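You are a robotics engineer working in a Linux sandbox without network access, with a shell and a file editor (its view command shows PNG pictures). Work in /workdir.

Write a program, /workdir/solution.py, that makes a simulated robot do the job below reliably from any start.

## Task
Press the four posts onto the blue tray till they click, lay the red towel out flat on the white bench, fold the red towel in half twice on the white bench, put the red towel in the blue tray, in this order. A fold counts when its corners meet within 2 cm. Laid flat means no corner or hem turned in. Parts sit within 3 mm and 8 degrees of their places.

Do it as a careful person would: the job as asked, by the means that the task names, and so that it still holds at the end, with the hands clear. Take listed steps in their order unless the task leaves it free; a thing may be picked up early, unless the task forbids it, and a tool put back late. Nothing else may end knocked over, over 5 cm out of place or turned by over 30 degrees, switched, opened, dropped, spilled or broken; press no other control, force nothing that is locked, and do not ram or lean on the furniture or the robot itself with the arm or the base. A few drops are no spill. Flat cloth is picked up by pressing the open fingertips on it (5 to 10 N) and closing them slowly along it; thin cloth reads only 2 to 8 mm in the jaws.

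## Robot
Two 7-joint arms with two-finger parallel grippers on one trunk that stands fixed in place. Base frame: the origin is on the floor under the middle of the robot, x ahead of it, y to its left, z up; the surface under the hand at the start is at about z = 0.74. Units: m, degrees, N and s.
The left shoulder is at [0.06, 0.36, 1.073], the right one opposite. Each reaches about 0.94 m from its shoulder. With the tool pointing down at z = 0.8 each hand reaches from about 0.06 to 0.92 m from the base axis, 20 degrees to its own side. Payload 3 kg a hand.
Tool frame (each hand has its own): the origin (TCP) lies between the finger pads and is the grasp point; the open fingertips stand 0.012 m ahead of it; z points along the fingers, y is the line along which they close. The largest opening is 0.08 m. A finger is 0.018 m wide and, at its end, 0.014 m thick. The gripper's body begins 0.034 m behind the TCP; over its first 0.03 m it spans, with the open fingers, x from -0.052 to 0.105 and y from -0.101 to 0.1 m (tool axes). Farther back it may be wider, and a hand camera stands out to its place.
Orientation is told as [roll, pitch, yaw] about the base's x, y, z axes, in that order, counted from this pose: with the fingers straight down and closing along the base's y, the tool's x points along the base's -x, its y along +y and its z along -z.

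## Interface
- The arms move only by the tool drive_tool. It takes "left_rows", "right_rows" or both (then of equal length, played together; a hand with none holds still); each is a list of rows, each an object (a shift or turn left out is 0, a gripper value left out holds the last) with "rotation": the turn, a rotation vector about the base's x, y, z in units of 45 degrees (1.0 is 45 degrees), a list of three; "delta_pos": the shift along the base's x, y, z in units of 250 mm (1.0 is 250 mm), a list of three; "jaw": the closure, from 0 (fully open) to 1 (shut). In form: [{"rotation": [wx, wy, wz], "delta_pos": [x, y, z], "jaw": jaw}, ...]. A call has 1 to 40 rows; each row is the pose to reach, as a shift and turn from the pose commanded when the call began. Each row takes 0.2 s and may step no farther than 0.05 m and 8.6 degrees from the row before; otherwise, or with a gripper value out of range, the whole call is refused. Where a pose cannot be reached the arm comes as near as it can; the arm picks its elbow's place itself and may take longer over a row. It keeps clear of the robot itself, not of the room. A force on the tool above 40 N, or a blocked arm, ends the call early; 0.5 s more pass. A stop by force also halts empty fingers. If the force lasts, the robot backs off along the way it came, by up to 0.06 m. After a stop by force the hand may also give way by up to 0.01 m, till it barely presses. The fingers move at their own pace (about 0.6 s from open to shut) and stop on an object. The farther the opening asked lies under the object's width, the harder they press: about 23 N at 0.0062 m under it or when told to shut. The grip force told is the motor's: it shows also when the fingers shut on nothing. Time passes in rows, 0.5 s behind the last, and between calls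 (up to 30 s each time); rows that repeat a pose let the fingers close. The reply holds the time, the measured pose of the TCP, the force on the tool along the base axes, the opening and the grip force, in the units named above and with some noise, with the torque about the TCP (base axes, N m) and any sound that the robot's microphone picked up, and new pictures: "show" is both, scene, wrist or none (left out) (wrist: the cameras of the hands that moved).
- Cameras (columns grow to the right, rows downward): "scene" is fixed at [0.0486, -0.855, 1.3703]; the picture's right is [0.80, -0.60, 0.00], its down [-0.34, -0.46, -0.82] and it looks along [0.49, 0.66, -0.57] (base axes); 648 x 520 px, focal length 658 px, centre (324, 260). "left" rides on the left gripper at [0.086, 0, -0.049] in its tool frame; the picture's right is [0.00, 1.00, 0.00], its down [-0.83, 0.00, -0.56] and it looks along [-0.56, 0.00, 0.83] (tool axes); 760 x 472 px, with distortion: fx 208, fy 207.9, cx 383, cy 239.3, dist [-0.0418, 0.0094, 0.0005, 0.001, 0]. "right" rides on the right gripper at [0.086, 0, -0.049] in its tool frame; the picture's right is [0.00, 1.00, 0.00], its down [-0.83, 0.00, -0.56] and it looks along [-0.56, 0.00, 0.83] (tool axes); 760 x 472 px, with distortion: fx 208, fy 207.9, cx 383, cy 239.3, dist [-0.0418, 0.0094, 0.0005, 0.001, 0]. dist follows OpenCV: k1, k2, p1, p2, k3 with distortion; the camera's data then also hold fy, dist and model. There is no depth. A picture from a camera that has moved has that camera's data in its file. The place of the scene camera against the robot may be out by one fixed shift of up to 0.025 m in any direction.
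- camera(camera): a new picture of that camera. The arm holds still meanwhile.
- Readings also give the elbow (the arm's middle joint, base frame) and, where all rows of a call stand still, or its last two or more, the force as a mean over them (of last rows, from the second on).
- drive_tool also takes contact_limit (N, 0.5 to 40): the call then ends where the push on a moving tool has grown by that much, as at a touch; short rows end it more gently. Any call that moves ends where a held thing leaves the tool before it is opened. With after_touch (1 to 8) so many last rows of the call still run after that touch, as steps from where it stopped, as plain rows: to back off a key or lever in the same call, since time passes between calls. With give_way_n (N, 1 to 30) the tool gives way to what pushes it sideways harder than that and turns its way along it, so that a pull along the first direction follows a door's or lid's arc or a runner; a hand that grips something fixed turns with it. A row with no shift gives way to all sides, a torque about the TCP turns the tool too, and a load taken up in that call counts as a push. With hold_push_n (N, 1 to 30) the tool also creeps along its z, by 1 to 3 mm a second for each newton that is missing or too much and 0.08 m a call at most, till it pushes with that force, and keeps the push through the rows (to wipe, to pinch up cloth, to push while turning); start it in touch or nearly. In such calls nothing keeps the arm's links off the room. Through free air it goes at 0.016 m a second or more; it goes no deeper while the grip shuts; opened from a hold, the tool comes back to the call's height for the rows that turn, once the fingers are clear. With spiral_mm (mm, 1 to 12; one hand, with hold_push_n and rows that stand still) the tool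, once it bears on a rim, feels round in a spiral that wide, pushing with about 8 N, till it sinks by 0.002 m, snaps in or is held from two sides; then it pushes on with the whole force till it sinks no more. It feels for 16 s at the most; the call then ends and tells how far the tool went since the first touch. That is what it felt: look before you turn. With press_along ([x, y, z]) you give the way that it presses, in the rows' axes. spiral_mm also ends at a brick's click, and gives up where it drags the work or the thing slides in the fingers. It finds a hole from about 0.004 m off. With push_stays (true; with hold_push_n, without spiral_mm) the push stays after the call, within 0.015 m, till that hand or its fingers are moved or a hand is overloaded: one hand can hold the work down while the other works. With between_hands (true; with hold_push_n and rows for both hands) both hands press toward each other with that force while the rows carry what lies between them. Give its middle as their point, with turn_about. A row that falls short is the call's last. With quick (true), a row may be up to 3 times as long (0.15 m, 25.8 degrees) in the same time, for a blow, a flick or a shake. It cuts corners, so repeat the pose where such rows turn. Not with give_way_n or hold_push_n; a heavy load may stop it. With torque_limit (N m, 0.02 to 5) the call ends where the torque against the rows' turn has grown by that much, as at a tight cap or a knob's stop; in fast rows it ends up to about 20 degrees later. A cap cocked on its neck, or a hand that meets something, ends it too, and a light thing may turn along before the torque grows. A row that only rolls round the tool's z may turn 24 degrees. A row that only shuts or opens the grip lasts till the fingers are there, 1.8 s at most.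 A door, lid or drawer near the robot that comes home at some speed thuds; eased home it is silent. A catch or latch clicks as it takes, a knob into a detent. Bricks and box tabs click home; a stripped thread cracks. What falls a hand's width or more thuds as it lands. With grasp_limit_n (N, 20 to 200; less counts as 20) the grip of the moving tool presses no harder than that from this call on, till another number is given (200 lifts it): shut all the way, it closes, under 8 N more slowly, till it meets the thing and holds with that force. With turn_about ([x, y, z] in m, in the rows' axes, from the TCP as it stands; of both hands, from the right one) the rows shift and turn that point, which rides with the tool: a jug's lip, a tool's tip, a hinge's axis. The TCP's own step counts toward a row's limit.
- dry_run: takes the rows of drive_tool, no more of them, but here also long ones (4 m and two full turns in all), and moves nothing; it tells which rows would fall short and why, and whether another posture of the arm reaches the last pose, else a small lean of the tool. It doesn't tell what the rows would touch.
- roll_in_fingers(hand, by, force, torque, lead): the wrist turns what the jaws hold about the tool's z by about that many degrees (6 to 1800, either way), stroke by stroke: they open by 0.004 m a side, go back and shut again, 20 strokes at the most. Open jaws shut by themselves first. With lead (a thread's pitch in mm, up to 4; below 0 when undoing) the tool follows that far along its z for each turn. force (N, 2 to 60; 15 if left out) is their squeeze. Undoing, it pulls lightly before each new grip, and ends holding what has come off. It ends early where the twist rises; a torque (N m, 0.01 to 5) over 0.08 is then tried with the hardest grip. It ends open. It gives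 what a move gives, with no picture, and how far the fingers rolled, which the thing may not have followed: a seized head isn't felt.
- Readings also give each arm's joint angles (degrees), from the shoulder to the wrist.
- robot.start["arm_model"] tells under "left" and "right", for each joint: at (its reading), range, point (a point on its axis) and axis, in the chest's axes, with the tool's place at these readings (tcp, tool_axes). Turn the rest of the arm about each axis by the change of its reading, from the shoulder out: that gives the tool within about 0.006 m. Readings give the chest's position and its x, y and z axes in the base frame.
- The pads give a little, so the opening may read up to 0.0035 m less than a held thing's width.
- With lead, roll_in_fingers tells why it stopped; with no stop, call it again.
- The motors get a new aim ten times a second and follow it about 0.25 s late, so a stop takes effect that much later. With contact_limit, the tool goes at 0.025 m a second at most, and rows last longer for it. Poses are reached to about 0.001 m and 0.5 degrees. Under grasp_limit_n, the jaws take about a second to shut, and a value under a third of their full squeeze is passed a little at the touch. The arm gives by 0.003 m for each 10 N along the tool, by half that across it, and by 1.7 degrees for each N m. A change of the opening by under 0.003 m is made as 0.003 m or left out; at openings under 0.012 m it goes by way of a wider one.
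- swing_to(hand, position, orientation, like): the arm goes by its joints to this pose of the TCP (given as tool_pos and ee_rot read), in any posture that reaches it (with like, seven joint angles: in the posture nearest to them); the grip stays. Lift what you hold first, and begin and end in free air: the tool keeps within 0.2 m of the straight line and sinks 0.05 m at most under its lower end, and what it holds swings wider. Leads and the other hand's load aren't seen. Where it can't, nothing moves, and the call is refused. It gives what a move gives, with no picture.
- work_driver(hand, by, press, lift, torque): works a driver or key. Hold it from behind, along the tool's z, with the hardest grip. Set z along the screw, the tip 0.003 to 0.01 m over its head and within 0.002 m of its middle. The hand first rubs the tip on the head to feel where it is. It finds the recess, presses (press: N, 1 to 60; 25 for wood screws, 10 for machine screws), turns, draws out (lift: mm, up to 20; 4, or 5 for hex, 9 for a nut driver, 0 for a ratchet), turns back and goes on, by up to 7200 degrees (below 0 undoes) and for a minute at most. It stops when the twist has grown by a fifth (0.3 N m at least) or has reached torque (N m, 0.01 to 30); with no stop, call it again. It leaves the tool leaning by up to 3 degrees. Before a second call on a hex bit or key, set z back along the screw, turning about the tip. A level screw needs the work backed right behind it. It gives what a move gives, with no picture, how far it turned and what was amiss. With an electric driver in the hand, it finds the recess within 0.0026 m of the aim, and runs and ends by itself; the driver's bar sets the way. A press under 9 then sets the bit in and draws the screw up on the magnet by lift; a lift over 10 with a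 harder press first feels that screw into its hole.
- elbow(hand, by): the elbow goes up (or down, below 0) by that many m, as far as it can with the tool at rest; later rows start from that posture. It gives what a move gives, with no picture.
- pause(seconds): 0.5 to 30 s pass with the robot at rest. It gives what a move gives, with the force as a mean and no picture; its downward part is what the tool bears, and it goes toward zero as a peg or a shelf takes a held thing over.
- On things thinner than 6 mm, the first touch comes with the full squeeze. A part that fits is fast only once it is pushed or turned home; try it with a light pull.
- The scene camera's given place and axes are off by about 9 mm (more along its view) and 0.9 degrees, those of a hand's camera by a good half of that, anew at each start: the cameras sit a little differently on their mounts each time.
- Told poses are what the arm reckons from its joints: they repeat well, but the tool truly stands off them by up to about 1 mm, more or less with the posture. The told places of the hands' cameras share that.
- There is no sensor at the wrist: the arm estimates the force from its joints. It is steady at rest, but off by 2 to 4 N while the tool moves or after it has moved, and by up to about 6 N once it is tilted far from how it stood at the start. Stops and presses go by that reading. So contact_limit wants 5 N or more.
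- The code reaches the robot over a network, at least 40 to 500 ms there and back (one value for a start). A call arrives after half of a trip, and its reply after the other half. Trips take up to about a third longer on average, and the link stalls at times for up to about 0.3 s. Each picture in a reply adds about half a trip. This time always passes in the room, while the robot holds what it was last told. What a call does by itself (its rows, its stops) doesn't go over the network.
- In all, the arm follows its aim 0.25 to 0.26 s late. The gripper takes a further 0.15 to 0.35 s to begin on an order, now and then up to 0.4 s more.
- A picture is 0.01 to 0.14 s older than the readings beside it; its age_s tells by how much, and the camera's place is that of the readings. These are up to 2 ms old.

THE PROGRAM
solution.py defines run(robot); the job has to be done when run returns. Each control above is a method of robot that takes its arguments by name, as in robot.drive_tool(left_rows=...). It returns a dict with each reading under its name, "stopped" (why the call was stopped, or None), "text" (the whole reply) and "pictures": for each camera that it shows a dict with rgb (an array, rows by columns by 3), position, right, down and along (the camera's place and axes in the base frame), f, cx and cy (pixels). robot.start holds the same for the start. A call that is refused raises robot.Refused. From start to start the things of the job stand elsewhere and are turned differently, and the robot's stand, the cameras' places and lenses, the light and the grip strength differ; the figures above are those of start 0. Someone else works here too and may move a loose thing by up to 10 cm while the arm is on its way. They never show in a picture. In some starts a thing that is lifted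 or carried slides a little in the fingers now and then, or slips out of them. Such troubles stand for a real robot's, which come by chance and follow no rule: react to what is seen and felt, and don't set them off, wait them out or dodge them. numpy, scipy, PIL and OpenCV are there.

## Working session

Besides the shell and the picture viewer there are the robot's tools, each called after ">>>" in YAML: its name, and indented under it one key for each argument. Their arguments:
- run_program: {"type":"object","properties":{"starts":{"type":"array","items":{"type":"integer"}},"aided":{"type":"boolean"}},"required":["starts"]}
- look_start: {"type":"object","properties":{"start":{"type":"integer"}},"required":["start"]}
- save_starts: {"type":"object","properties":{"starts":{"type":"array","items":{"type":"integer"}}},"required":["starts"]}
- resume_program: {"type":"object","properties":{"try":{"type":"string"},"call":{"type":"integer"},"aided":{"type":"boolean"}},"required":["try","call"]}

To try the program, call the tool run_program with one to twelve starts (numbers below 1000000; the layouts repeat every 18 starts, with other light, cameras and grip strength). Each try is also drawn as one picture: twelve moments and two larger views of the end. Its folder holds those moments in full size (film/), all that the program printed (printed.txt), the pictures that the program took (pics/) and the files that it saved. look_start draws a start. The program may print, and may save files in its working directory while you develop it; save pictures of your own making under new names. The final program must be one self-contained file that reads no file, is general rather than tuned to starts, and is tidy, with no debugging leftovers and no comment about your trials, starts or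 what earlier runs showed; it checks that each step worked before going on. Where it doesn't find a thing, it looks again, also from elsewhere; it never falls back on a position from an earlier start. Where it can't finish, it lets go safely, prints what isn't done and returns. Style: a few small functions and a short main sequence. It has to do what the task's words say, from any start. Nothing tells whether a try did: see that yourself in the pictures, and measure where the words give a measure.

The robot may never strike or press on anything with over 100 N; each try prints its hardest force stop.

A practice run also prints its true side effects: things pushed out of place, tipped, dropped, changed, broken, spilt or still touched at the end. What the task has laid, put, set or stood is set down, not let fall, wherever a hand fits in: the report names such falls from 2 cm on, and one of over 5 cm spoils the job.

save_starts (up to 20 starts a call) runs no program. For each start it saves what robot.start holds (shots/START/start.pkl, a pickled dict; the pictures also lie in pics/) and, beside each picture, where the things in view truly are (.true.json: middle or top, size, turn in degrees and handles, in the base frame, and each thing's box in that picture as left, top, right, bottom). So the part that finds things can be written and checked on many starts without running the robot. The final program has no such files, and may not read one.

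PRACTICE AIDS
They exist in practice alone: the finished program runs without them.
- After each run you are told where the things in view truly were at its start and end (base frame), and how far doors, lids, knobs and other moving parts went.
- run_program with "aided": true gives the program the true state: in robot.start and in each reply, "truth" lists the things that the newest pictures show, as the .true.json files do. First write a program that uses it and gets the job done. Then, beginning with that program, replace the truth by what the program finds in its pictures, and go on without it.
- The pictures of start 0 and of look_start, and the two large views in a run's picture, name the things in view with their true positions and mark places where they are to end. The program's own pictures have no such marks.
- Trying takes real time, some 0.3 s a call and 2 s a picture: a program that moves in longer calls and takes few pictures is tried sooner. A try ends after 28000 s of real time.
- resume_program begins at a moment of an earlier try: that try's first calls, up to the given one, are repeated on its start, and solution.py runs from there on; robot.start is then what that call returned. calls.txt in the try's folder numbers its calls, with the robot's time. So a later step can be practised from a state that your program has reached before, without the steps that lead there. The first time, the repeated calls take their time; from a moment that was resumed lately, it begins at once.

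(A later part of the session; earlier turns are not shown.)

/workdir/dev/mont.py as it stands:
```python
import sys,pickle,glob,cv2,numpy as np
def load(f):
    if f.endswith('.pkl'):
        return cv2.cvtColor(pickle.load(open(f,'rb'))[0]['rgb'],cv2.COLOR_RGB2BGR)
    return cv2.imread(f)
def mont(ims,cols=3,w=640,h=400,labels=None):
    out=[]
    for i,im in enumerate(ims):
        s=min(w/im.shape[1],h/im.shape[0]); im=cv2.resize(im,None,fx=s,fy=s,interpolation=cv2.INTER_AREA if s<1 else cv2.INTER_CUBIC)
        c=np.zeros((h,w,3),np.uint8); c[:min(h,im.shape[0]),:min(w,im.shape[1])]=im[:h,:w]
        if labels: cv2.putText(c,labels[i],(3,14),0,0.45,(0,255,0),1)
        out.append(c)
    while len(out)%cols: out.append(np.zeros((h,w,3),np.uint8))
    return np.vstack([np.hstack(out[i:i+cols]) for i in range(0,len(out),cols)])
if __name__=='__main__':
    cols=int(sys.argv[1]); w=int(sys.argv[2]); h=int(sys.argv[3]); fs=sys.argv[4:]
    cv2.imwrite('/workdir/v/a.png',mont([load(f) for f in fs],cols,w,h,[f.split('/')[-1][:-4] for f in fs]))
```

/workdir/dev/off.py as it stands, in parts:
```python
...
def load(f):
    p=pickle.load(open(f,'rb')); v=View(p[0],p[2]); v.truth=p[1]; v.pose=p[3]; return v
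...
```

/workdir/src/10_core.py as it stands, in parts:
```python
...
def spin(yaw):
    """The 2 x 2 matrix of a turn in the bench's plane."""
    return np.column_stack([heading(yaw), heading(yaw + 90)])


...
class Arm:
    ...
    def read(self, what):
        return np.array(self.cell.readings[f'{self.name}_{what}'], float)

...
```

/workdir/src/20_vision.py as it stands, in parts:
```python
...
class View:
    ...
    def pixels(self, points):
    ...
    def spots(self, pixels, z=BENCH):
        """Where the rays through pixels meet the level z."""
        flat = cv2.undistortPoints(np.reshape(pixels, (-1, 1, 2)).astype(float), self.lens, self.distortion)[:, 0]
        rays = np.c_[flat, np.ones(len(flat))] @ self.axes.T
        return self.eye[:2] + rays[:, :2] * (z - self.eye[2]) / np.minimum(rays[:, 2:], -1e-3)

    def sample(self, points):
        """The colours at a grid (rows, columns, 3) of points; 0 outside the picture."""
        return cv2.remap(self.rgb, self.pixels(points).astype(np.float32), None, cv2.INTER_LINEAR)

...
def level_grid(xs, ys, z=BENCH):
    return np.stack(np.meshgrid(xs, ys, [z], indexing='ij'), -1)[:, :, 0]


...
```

```bash
cd /workdir && grep "passed its limit" -B3 runs/010_start1/log.txt | cut -c1-190; echo; sed -n '137,$p' runs/010_start7/log.txt | grep -v "stops so far" | tail -32 | head -22| cut -c1-150; for s in 4 17; do echo == $s; grep -n -m1 -B9 REFUSED runs/010_start$s/log.txt | cut -c1-170; grep "  t .* left" runs/010_start$s/log.txt | tail -1; grep "^ *[0-9]* tray" runs/010_start$s/log.txt; done
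```

```text
 916   t 320.1 left [0.4577, 0.5265, 0.792, 299.9, -9.8] F [0.3, 0.1, 0.1] w 0.0504 0.1 q [-16.0, 17.0, -4.0, 147.0, 39.0, 17.0, -118.0]
 918   t 321.1 left [0.4585, 0.5275, 0.7624, 300.5, -10.1] F [-0.2, -0.2, -0.3] w 0.0504 0.2 q [-19.0, 23.0, -1.0, 145.0, 44.0, 15.0, -122.0]
 926   t 323.6 left [0.459, 0.5258, 0.7534, 300.5, -9.9] F [-0.4, 0.6, 0.0] w 0.0284 0.0 q [-20.0, 24.0, 1.0, 144.0, 46.0, 13.0, -123.0]
 926       ['stops so far: 1, the hardest at 40 N', 'stopped in row 9 (left hand): the force on the tool passed its limit at 40 N (the readings are from after the stop); the commanded pose i

 249   t 140.8 right [0.7377, 0.0802, 0.7562, 21.8, -27.2] F [0.5, -0.4, 0.9] w 0.0196 27.2 q [24.0, 66.0, 10.0, 72.0, -37.0, 19.0, 37.0]
 258   t 142.9 right [0.7371, 0.0792, 0.9064, 21.8, -27.2] F [-0.6, 0.3, 0.5] w 0.0196 27.0 q [19.0, 48.0, 18.0, 81.0, -35.0, 28.0, 34.0]
 259 plan right 540 305 290 106 0.3359 q [53.0, 6.0, -12.0, 144.0, -100.0, 51.0, -34.0]
 271   t 148.0 right [0.5058, -0.1167, 0.9299, 159.5, 62.9] F [2.2, -1.0, 0.5] w 0.0196 27.4 q [48.0, 6.0, -7.0, 144.0, -100.0, 52.0, -34.0]
 275   t 149.5 right [0.5059, -0.1169, 0.8307, 160.1, 63.3] F [2.3, -2.3, -0.5] w 0.0196 27.0 q [51.0, 22.0, -9.0, 139.0, -107.0, 53.0, -19.0]
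 277 kept 21 right
 277 pin match 0.7540000081062317
 277 held [-0.0065, -0.0] 0.0219 0.0205
 277 pin [0.5568, -0.1347] [0.5543, -0.1342] [0.0061, -0.0022]
 282   t 151.6 right [0.5512, -0.1323, 0.8115, 159.9, 62.8] F [0.8, -0.4, -0.6] w 0.0196 27.5 q [47.0, 28.0, -11.0, 133.0, -112.0, 49.0, -18.0]
 286   t 153.5 right [0.5508, -0.1325, 0.7948, 160.7, 62.9] F [1.6, -1.0, -0.7] w 0.0196 27.6 q [47.0, 31.0, -11.0, 131.0, -112.0, 50.0, -17.0]
 292   t 155.7 right [0.5512, -0.1328, 0.7908, 160.2, 63.4] F [-1.8, -5.5, 20.8] w 0.0196 26.9 q [47.0, 32.0, -10.0, 131.0, -112.0, 50.0, -16.0]
 297   t 158.2 right [0.551, -0.1329, 0.7908, 160.1, 63.4] F [0.4, -1.3, 1.3] w 0.0338 0.0 q [47.0, 32.0, -10.0, 131.0, -112.0, 51.0, -16.0]
 301   t 160.5 right [0.5054, -0.1163, 0.9223, 160.4, 62.8] F [1.3, -2.4, 0.0] w 0.0338 0.1 q [50.0, 7.0, -9.0, 144.0, -101.0, 51.0, -33.0]
 301 plan right 15 12 0 0 inf q [17.0, 44.0, 3.0, 76.0, 13.0, 83.0, -149.0]
 301 plan right 120 95 0 0 inf q [29.0, 27.0, -5.0, 109.0, -7.0, 37.0, -134.0]
 301 plan left 120 73 0 0 inf q [38.0, 43.0, -0.0, 82.0, -5.0, 46.0, -154.0]
 301 Traceback (most recent call last):
  File "solution.py", line 984, in run
    try: experiment(robot)
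         ~~~~~~~~~~^^^^^^^
  File "solution.py", line 1056, in experiment
== 4
90- 173   t 105.6 right [0.3669, -0.0542, 0.9065, 71.7, -27.1] F [-0.7, 0.5, 0.9] w 0.0337 0.0 q [8.0, 10.0, 19.0, 140.0, -125.0, -20.0, 84.0]
91- 175   t 107.0 right [0.3674, -0.0542, 0.8272, 71.6, -26.9] F [-0.7, 0.0, 1.7] w 0.0416 0.1 q [-22.0, 30.0, 47.0, 142.0, -123.0, 0.0, 69.0]
92- 177 kept 14 right
93- 177 there True (np.float32(0.0045570135), np.float64(-0.12021500199234722))
94- 178   t 108.7 right [0.3664, -0.0552, 0.7834, 71.4, -26.9] F [-1.5, -0.5, 1.4] w 0.0416 0.1 q [-24.0, 42.0, 48.0, 140.0, -130.0, 8.0, 70.0]
95- 181   t 110.7 right [0.3671, -0.0539, 0.7565, 72.0, -26.9] F [-0.9, -0.8, 2.0] w 0.0416 0.1 q [-24.0, 48.0, 46.0, 138.0, -134.0, 11.0, 69.0]
96- 184   t 112.6 right [0.367, -0.0539, 0.7565, 71.9, -26.9] F [-0.6, -0.7, 2.1] w 0.0194 41.7 q [-24.0, 48.0, 46.0, 138.0, -134.0, 11.0, 69.0]
97- 188   t 114.9 right [0.3676, -0.0545, 0.9078, 71.9, -27.1] F [-1.8, 0.3, 1.0] w 0.0194 41.3 q [11.0, 9.0, 16.0, 139.0, -125.0, -20.0, 84.0]
98- 189 plan right 540 307 296 134 0.5924 q [66.0, 7.0, -12.0, 142.0, -97.0, 53.0, -34.0]
99: 191 REFUSED it found no way there; nothing moved
  37   t 25.0 left [0.4202, 0.5278, 1.05, -0.1, 15.0] F [-0.7, 0.8, 1.6] w 0.0799 0.1 q [-15.0, -16.0, -7.0, 138.0, -8.0, 73.0, -18.0]
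   8 tray [0.5961, -0.1913, 177.1291] leaflet [0.774, -0.1076, 0.4736]
  62 tray [0.6024, -0.1943, 177.2714] leaflet [0.7851, -0.1086, 0.7976]
== 17
122- 205   t 126.7 right [0.4094, -0.0452, 0.9068, 388.0, -27.2] F [2.0, 2.8, 0.2] w 0.0416 0.1 q [50.0, 11.0, 6.0, 134.0, 128.0, -17.0, -105.0]
123- 208   t 128.1 right [0.41, -0.0451, 0.8268, 27.8, -27.0] F [1.5, 2.1, 0.0] w 0.0416 0.1 q [89.0, 26.0, -33.0, 134.0, 130.0, -0.0, -97.0]
124- 210 kept 17 right
125- 210 there True (np.float32(0.0015903711), np.float64(-0.09161906682524344))
126- 211   t 129.7 right [0.4093, -0.0451, 0.7837, 27.8, -26.9] F [0.3, 2.1, -0.5] w 0.0416 0.1 q [92.0, 35.0, -37.0, 133.0, 136.0, 6.0, -98.0]
127- 214   t 131.6 right [0.4101, -0.0454, 0.7572, 28.4, -27.0] F [1.0, 1.3, 1.1] w 0.0416 0.1 q [94.0, 41.0, -37.0, 131.0, 140.0, 10.0, -99.0]
128- 217   t 133.2 right [0.41, -0.0453, 0.7568, 28.3, -27.0] F [1.3, 2.3, -0.3] w 0.0198 32.9 q [94.0, 41.0, -37.0, 131.0, 140.0, 10.0, -99.0]
129- 222   t 135.4 right [0.4092, -0.0452, 0.9063, 28.3, -27.0] F [1.4, 2.3, -0.2] w 0.0198 33.3 q [48.0, 11.0, 8.0, 134.0, 127.0, -17.0, -104.0]
130- 222 plan right 540 325 304 100 0.6239 q [20.0, 23.0, -12.0, 116.0, 28.0, 102.0, 15.0]
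131: 224 REFUSED it found no way there; nothing moved
  32   t 20.4 left [0.4197, 0.3968, 1.0502, 0.1, 14.8] F [1.1, -0.5, 1.0] w 0.0801 0.1 q [1.0, -22.0, -6.0, 143.0, -3.0, 74.0, -3.0]
   6 tray [0.5229, -0.324, 261.0373] leaflet [0.7818, -0.2393, 3.0388]
  58 tray [0.5253, -0.33, 260.8927] leaflet [0.7875, -0.2453, 2.8872]
```

```bash
cd /workdir && ls runs/010_start1/*.pkl | tail -14 | xargs -n1 basename | tr '\n' ' '; grep -h "TOWEL\|GAPS\|FOLD\|span\|ZONE\|pair\|Error" runs/010_start{1,2,11}/log.txt | cut -c1-170
```

```text
p019_right.pkl p020_left.pkl p021_left.pkl p022_scene.pkl p023_left.pkl p024_scene.pkl p025_left.pkl p026_scene.pkl p027_left.pkl p028_left.pkl p029_scene.pkl p030_left.pkl p031_scene.pkl p032_left.pkl  310 TOWEL  [[0.538, 0.173, 0.741], [0.605, 0.211, 0.742], [0.756, 0.262, 0.741], [0.588, 0.446, 0.741]] 0.24 0.813
 310 ZONE [0.399, 0.0656] 0.7876
 317 TOWEL  [[0.538, 0.173, 0.741], [0.605, 0.211, 0.742], [0.756, 0.262, 0.741], [0.588, 0.446, 0.741]] 0.24 0.813
 376 TOWEL hung [[0.548, 0.584, 0.873], [0.555, 0.697, 0.801], [0.526, 0.579, 1.069], [0.576, 0.583, 1.303]] 0.11 1.355
 411 TOWEL kite [[0.552, 0.497, 0.741], [0.504, 0.585, 0.746], [0.529, 0.234, 0.741], [0.592, 0.128, 0.744]] 0.36 0.778
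 411 pair 3 1 -1.0 [np.float64(1.9478432083821726), np.float64(1.5057369775091511)]
 492 span 0.5176
 509 TOWEL hung [[0.828, 0.394, 0.889], [0.826, 0.604, 1.125], [0.825, 0.136, 0.981], [0.84, 0.07, 1.045]] 0.18 1.132
 583 TOWEL laid [[0.67, 0.417, 0.745], [0.369, 0.58, 0.753], [0.574, 0.136, 0.742], [0.433, 0.051, 0.741]] 0.53 0.769
 584 pair 3 0 1.0 [np.float64(0.0), np.float64(1.2025306894589498)]
 732 span 0.4198
 749 TOWEL hung [[0.316, 0.519, 1.116], [0.264, 0.502, 0.789], [0.292, 0.011, 0.807], [0.309, 0.07, 1.089]] 0.11 1.117
 815 TOWEL laid [[0.731, 0.514, 0.75], [0.381, 0.498, 0.75], [0.418, -0.005, 0.741], [0.752, 0.055, 0.741]] 0.94 0.759
 818 TOWEL near [[0.731, 0.514, 0.75], [0.381, 0.498, 0.75], [0.418, -0.005, 0.741], [0.752, 0.055, 0.741]] 0.94 0.759
 856 FOLD1 B False [array([4.24777068e-01, 2.03894045e-02, 7.64000000e-01, 1.90184033e+02,
 883 TOWEL fold 1 held [[0.402, 0.494, 0.753], [0.371, 0.501, 0.743], [0.472, 0.006, 0.741], [0.753, 0.201, 0.741]] 0.6 0.767
 908 TOWEL fold 1 [[0.395, 0.497, 0.761], [0.37, 0.497, 0.744], [0.472, 0.006, 0.741], [0.753, 0.201, 0.741]] 0.6 0.767
 908 GAPS {'01': 25} z [0.761, 0.744, 0.741, 0.741]
 928 FOLD2 B False [0.4576, 0.527, 0.757, 300.3062, -9.9] [0.6755, 0.1542, 0.768, 300.3062, 33.0]
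 940 TOWEL fold 2 held [[0.396, 0.498, 0.761], [0.371, 0.498, 0.744], [0.472, 0.006, 0.741], [0.753, 0.201, 0.741]] 0.6 0.767
 956 TOWEL fold 2 [[0.396, 0.497, 0.761], [0.371, 0.498, 0.744], [0.472, 0.006, 0.741], [0.754, 0.203, 0.741]] 0.59 0.767
 956 GAPS {'01': 25} z [0.761, 0.744, 0.741, 0.741]
AttributeError: 'NoneType' object has no attribute 'items'
 353 TOWEL  [[0.45, 0.432, 0.741], [0.533, 0.49, 0.743], [0.587, 0.521, 0.778], [0.54, 0.683, 0.743]] 0.25 0.809
 353 ZONE [0.289, 0.2758] 1.0858
 357 TOWEL  [[0.45, 0.432, 0.741], [0.533, 0.49, 0.743], [0.587, 0.521, 0.778], [0.54, 0.683, 0.743]] 0.25 0.809
 414 TOWEL hung [[0.389, 0.752, 0.89], [0.497, 0.907, 0.778], [0.37, 0.838, 1.019], [0.446, 0.801, 1.331]] 0.12 1.348
 461 TOWEL kite [[0.472, 0.564, 0.741], [0.462, 0.844, 0.756], [0.423, 0.535, 0.741], [0.435, 0.282, 0.756]] 0.4 0.779
 461 pair 3 1 -1.0 [np.float64(2.1449511035113633), np.float64(0.4777247120388606)]
 553 span 0.5523
 571 TOWEL hung [[0.706, 0.663, 0.832], [0.714, 0.853, 1.115], [0.677, 0.419, 0.846], [0.707, 0.281, 1.1]] 0.2 1.131
 661 TOWEL laid [[0.589, 0.668, 0.741], [0.307, 0.846, 0.752], [0.567, 0.446, 0.753], [0.3, 0.275, 0.764]] 0.53 0.772
 661 pair 3 0 -1.0 [np.float64(2.0243853834313237), np.float64(0.0)]
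 768 span 0.465
 783 TOWEL hung [[0.729, 0.772, 1.125], [0.726, 0.781, 0.786], [0.73, 0.274, 0.776], [0.702, 0.273, 1.113]] 0.12 1.126
 848 TOWEL laid [[0.316, 0.768, 0.752], [0.582, 0.779, 0.741], [0.59, 0.265, 0.748], [0.303, 0.278, 0.774]] 0.86 0.774
 852 TOWEL near [[0.316, 0.768, 0.752], [0.582, 0.779, 0.741], [0.59, 0.265, 0.748], [0.303, 0.278, 0.774]] 0.86 0.774
 919 FOLD1 C True [array([ 0.32685092,  0.28491304,  0.764     , 90.89169111, -5.62543297]), array([ 0.340104  ,  0.7609926 ,  0.764     , 90.89169111,  0.        ])]
 943 TOWEL fold 1 held [[0.331, 0.773, 0.746], [0.354, 0.769, 0.746], [0.338, 0.266, 0.743], [0.31, 0.283, 0.747]] 0.41 0.771
 970 TOWEL fold 1 [[0.332, 0.773, 0.751], [0.36, 0.77, 0.745], [0.353, 0.269, 0.748], [0.3, 0.284, 0.757]] 0.42 0.769
 970 GAPS {'01': 28, '23': 55} z [0.751, 0.745, 0.748, 0.757]
AttributeError: 'NoneType' object has no attribute 'items'
 346 TOWEL  [[0.612, 0.171, 0.741], [0.696, 0.238, 0.741], [0.738, 0.243, 0.783], [0.706, 0.369, 0.742]] 0.22 0.807
 346 ZONE [0.435, -0.0637] 0.7843
 352 TOWEL  [[0.612, 0.171, 0.741], [0.696, 0.238, 0.741], [0.738, 0.243, 0.783], [0.706, 0.369, 0.742]] 0.22 0.807
 412 TOWEL hung [[0.569, 0.48, 0.955], [0.648, 0.564, 0.865], [0.606, 0.526, 1.053], [0.594, 0.422, 1.315]] 0.11 1.356
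 461 TOWEL kite [[0.586, 0.305, 0.741], [0.648, 0.422, 0.746], [0.591, 0.225, 0.75], [0.563, -0.086, 0.741]] 0.41 0.785
 461 pair 3 1 -1.0 [np.float64(1.9644481490832457), np.float64(1.4922797468380884)]
 543 TOWEL laid [[0.587, 0.306, 0.741], [0.645, 0.422, 0.752], [0.591, 0.225, 0.75], [0.561, -0.089, 0.741]] 0.41 0.782
 543 pair 3 0 -1.0 [np.float64(1.6940872925693626), np.float64(0.2984105283074987)]
 760 span 0.552
 778 TOWEL hung [[0.851, 0.506, 1.093], [0.913, 0.522, 0.985], [0.885, 0.495, 0.751], [0.922, 0.389, 0.741]] 0.13 1.135
 845 TOWEL laid [[0.431, 0.511, 0.754], [0.546, 0.56, 0.744], [0.756, 0.492, 0.751], [0.787, 0.39, 0.742]] 0.22 0.79
 848 TOWEL near [[0.431, 0.511, 0.754], [0.546, 0.56, 0.744], [0.756, 0.492, 0.751], [0.787, 0.39, 0.742]] 0.22 0.79
AttributeError: 'NoneType' object has no attribute 'items'
```

```bash
cd /workdir && awk '$1>=835 && $1<=883' runs/010_start1/log.txt | grep -v "plan\|stops so far: 1, the hardest at 40 N'\]$" | cut -c1-130 | sed 's/ q .*//'; echo; awk '$1>=480 && $1<=545 || $1>=560 && $1<=762' runs/010_start11/log.txt | grep -v "plan" | cut -c1-150| sed 's/ q .*//'; R=runs/010_start; python3 dev/mont.py 3 640 400 ${R}1/p023* ${R}1/p025* ${R}1/p028* $(ls ${R}2/*left.pkl | tail -5 | sed -n '1p;2p;4p') $(ls ${R}2/*left.pkl | tail -1) ${R}1/p030* $(ls ${R}11/*left.pkl | tail -4 | head -1)
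```

```text
 837   t 294.6 left [0.7247, 0.4898, 0.7617, 2.4, -0.8] F [0.9, -0.3, 0.8] w 0.0364 0.0
 837   t 294.6 right [0.7433, 0.0778, 0.7612, 190.2, 21.6] F [-0.3, 0.3, 0.7] w 0.036 0.1
 856   t 299.1 left [0.726, 0.4883, 0.7539, 2.5, -1.0] F [2.8, -3.5, 6.7] w 0.0014 37.5
 856   t 299.1 right [0.747, 0.0809, 0.7565, 190.2, 22.0] F [-2.1, 0.7, 6.9] w 0.0 28.7
 856 FOLD1 B False [array([4.24777068e-01, 2.03894045e-02, 7.64000000e-01, 1.90184033e+02,
 881   t 304.3 left [0.3884, 0.4755, 0.7601, 2.6, -29.9] F [-1.1, 0.4, 2.0] w 0.0014 36.6
 881   t 304.3 right [0.4236, 0.0179, 0.7591, 190.0, 44.8] F [-1.8, 0.4, -1.2] w 0.0 28.4
 883 kept 29 scene
 883 TOWEL fold 1 held [[0.402, 0.494, 0.753], [0.371, 0.501, 0.743], [0.472, 0.006, 0.741], [0.753, 0.201, 0.741]] 0.6 0.767

 511   t 227.2 left [0.6411, 0.4043, 0.7538, 37.8, -0.2] F [-0.5, 0.0, 6.9] w 0.0018 28.0
 511   t 227.2 right [0.5651, -0.0658, 0.7539, 56.0, -0.2] F [-2.8, -3.6, 7.5] w 0.0 21.8
 525   t 229.6 left [0.6409, 0.4045, 0.7541, 37.8, 0.0] F [0.1, 0.0, 2.0] w 0.0297 0.0
 525   t 229.6 right [0.5649, -0.0657, 0.7542, 56.0, -0.1] F [-1.7, -2.2, 1.1] w 0.0297 0.1
 532   t 231.6 left [0.64, 0.4035, 0.8608, 37.8, 0.2] F [0.5, -1.7, 0.8] w 0.0297 0.1
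 532   t 231.6 right [0.5642, -0.0664, 0.8616, 56.0, 0.0] F [1.4, 1.4, 1.4] w 0.0297 0.0
 536   t 233.7 right [0.4197, -0.3542, 1.0498, -0.0, 15.0] F [-1.7, -0.3, 0.3] w 0.0297 0.1
 541   t 236.3 left [0.6838, 0.1761, 1.0571, -0.1, 25.1] F [2.4, -0.4, 1.2] w 0.0297 0.0
 543 kept 26 left
 543 TOWEL laid [[0.587, 0.306, 0.741], [0.645, 0.422, 0.752], [0.591, 0.225, 0.75], [0.561, -0.089, 0.741]] 0.41 0.782
 543 pair 3 0 -1.0 [np.float64(1.6940872925693626), np.float64(0.2984105283074987)]
 563   t 246.0 left [0.6056, 0.3014, 0.7911, 344.8, 0.0] F [-0.3, -0.3, 0.4] w 0.0398 0.0
 563   t 246.0 right [0.5626, -0.0694, 0.7909, 55.4, 0.0] F [2.1, -0.8, -0.3] w 0.0398 0.2
 569   t 247.0 left [0.607, 0.2999, 0.7615, 344.8, 0.0] F [2.1, 0.7, 0.7] w 0.0398 0.1
 569   t 247.0 right [0.5627, -0.0691, 0.7619, 55.4, 0.0] F [-0.8, -0.6, 1.3] w 0.0398 0.2
 694   t 266.9 left [0.6078, 0.3005, 0.755, 344.9, -0.3] F [0.3, -0.3, 7.2] w 0.0064 7.6
 694   t 266.9 right [0.5634, -0.0688, 0.7539, 55.3, -0.3] F [-1.9, 0.2, 7.2] w 0.0018 1.3
 701   t 267.9 left [0.6078, 0.3005, 0.755, 344.9, -0.3] F [0.3, 0.0, 7.0] w 0.0064 8.1
 701   t 267.9 right [0.5634, -0.0688, 0.7539, 55.3, -0.3] F [-1.9, 0.2, 7.3] w 0.0018 1.4
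 718   t 270.0 left [0.5937, 0.3147, 0.9977, 351.4, 0.3] F [1.1, -0.4, 0.2] w 0.0041 28.5
 718   t 270.0 right [0.5938, -0.0483, 0.9983, 62.1, 0.1] F [0.1, 0.3, -0.3] w 0.0 21.9
 760   t 278.7 left [0.5938, 0.5115, 0.9968, 351.3, 0.3] F [1.9, 0.1, 0.7] w 0.0041 28.4
 760 span 0.552
```

View /workdir/v/a.png

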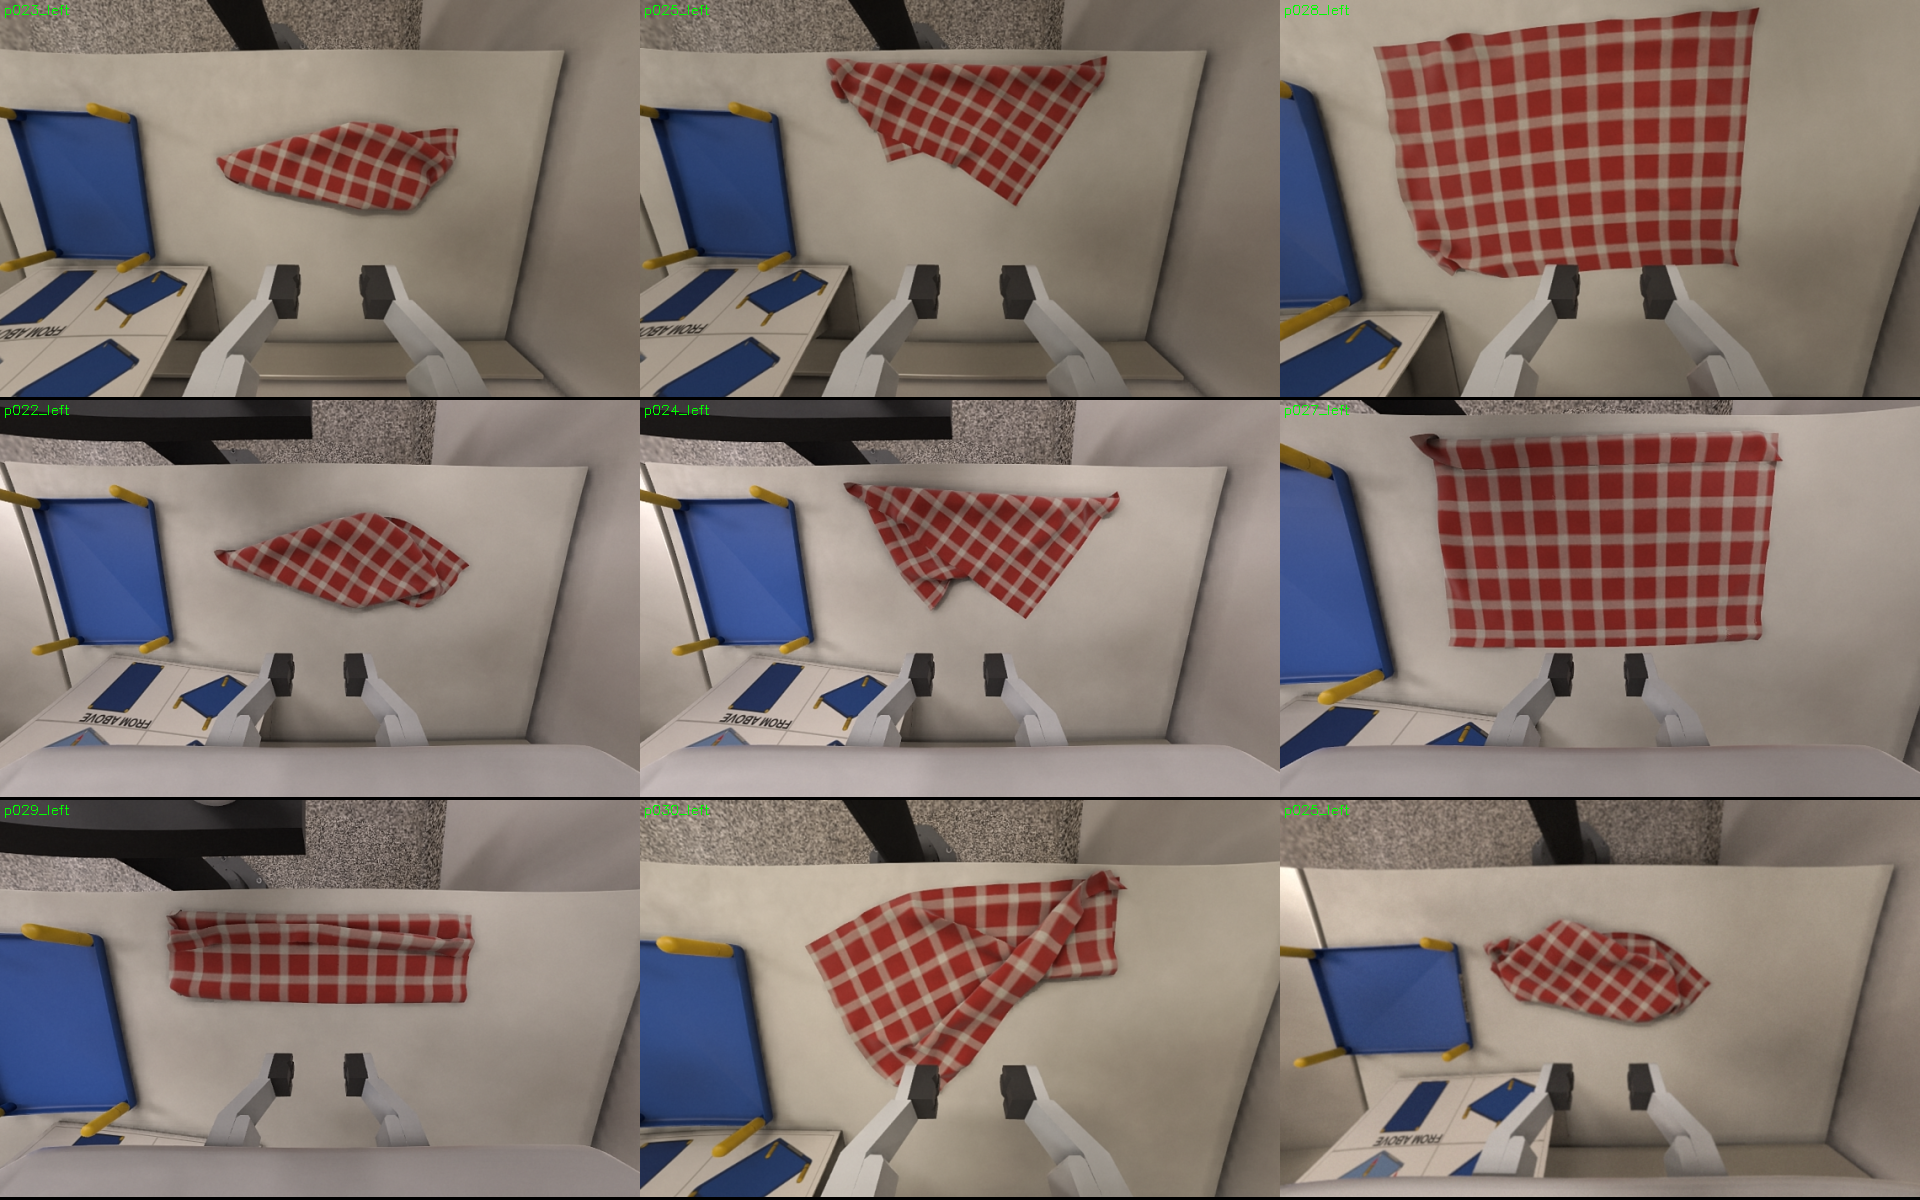

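```bash
cd /workdir && cat >> dev/off.py <<'E'
import sys; sys.path.insert(0,'/workdir/dev'); from mont import mont
def truthc(v):
    for t in v.truth or []:
        if t['name']=='red towel': return np.array(t['own_corners'])
def rect(v,mid,half,px,z=.742):
    half=np.zeros(2)+half
    im=v.sample(level_grid(mid[0]-np.arange(-half[0],half[0],px),mid[1]-np.arange(-half[1],half[1],px),z))
    im=np.ascontiguousarray(np.clip(im*200/max(np.percentile(im,85),1),0,255).astype(np.uint8)[...,::-1])
    return im,(lambda p: tuple(int(round(a)) for a in ((np.array(mid[:2])-np.array(p[:2])+half)/px)[::-1]))
def marks(im,to,v):
    c=truthc(v)
    if c is not None:
        for k,p in enumerate(c):
            u=to(v.spots(v.pixels(p),.742)[0]); cv2.circle(im,u,3,(0,255,0),1); cv2.putText(im,str(k),(u[0]+4,u[1]+4),0,.45,(255,0,0),1)
def fingers(im,to,x,y,yaw,op):
    for s in (-1,1):
        P=[to(np.array([x,y])+spin(yaw)@[a,s*b]) for a,b in ((-.009,op/2),(.009,op/2),(.009,op/2+.014),(-.009,op/2+.014))]
        cv2.polylines(im,[np.array(P)],True,(255,0,0),1)
def save(ims,cols,w,h,labels=None): cv2.imwrite('/workdir/v/a.png',mont(ims,cols,w,h,labels))
E
cat > /tmp/a.py <<'E'
exec(open('/workdir/dev/off.py').read())
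ims=[]
for f,g in (('010_start11/p025_left',(.5651,-.0658,56,.04)),('010_start11/p026_left',(.5634,-.0688,55,.04)),('010_start1/p028_left',(.747,.081,190,.036)),('010_start1/p025_left',(.448,.0655,44,.04)),('010_start2/p024_left',(.317,.29,45,.04)),('010_start2/p024_left',(.57,.665,0,.04))):
    v=load(f'/workdir/runs/{f}.pkl'); im,to=rect(v,g[:2],.07,.0004); marks(im,to,v); fingers(im,to,*g); ims.append(im)
a=mont(ims,6,300,300)
v=load('/workdir/runs/010_start1/p028_left.pkl'); im,to=rect(v,(.57,.26),(.22,.3),.00067); marks(im,to,v)
v=load('/workdir/runs/010_start2/p027_left.pkl'); im2,to=rect(v,(.45,.52),(.22,.3),.00067); marks(im2,to,v)
cv2.imwrite('/workdir/v/a.png',np.vstack([a,mont([im,im2],2,900,660)]))
E
python3 /tmp/a.py; ls runs/010_start11/*.pkl | tail -8 | xargs -n1 basename | tr '\n' ' '; awk '$1>=665 && $1<=770' runs/010_start2/log.txt | grep -v "plan" | cut -c1-150| sed 's/ q .*//' | tail -9
```

```text
p022_left.pkl p023_left.pkl p024_scene.pkl p025_left.pkl p026_left.pkl p027_scene.pkl p028_left.pkl p029_left.pkl  680   t 273.2 left [0.5693, 0.6642, 0.7612, 10.4, -0.2] F [-0.4, 0.7, 0.1] w 0.0395 0.1
 680   t 273.2 right [0.3156, 0.2883, 0.7613, 13.2, -3.5] F [1.0, 2.2, 0.9] w 0.0402 0.1
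 738   t 282.8 left [0.5696, 0.6648, 0.7546, 10.3, -0.2] F [0.6, 0.7, 7.0] w 0.0022 21.0
 738   t 282.8 right [0.3157, 0.2905, 0.7551, 13.1, -3.6] F [1.3, 3.6, 7.9] w 0.0019 21.4
 754   t 285.2 left [0.4482, 0.7348, 0.9964, 45.2, 0.2] F [-0.1, 0.4, 0.7] w 0.0022 20.8
 754   t 285.2 right [0.4492, 0.29, 0.9962, 47.0, -22.4] F [0.4, 1.3, 0.5] w 0.0019 21.0
 768   t 287.7 left [0.4495, 0.7664, 0.995, 45.2, 0.4] F [0.3, -3.1, 0.6] w 0.0022 21.2
 768       ["stopped in row 9 (left hand): the force on the tool changed by as much as was asked; the commanded pose now lies on the row's line, as fa
 768 span 0.465
```

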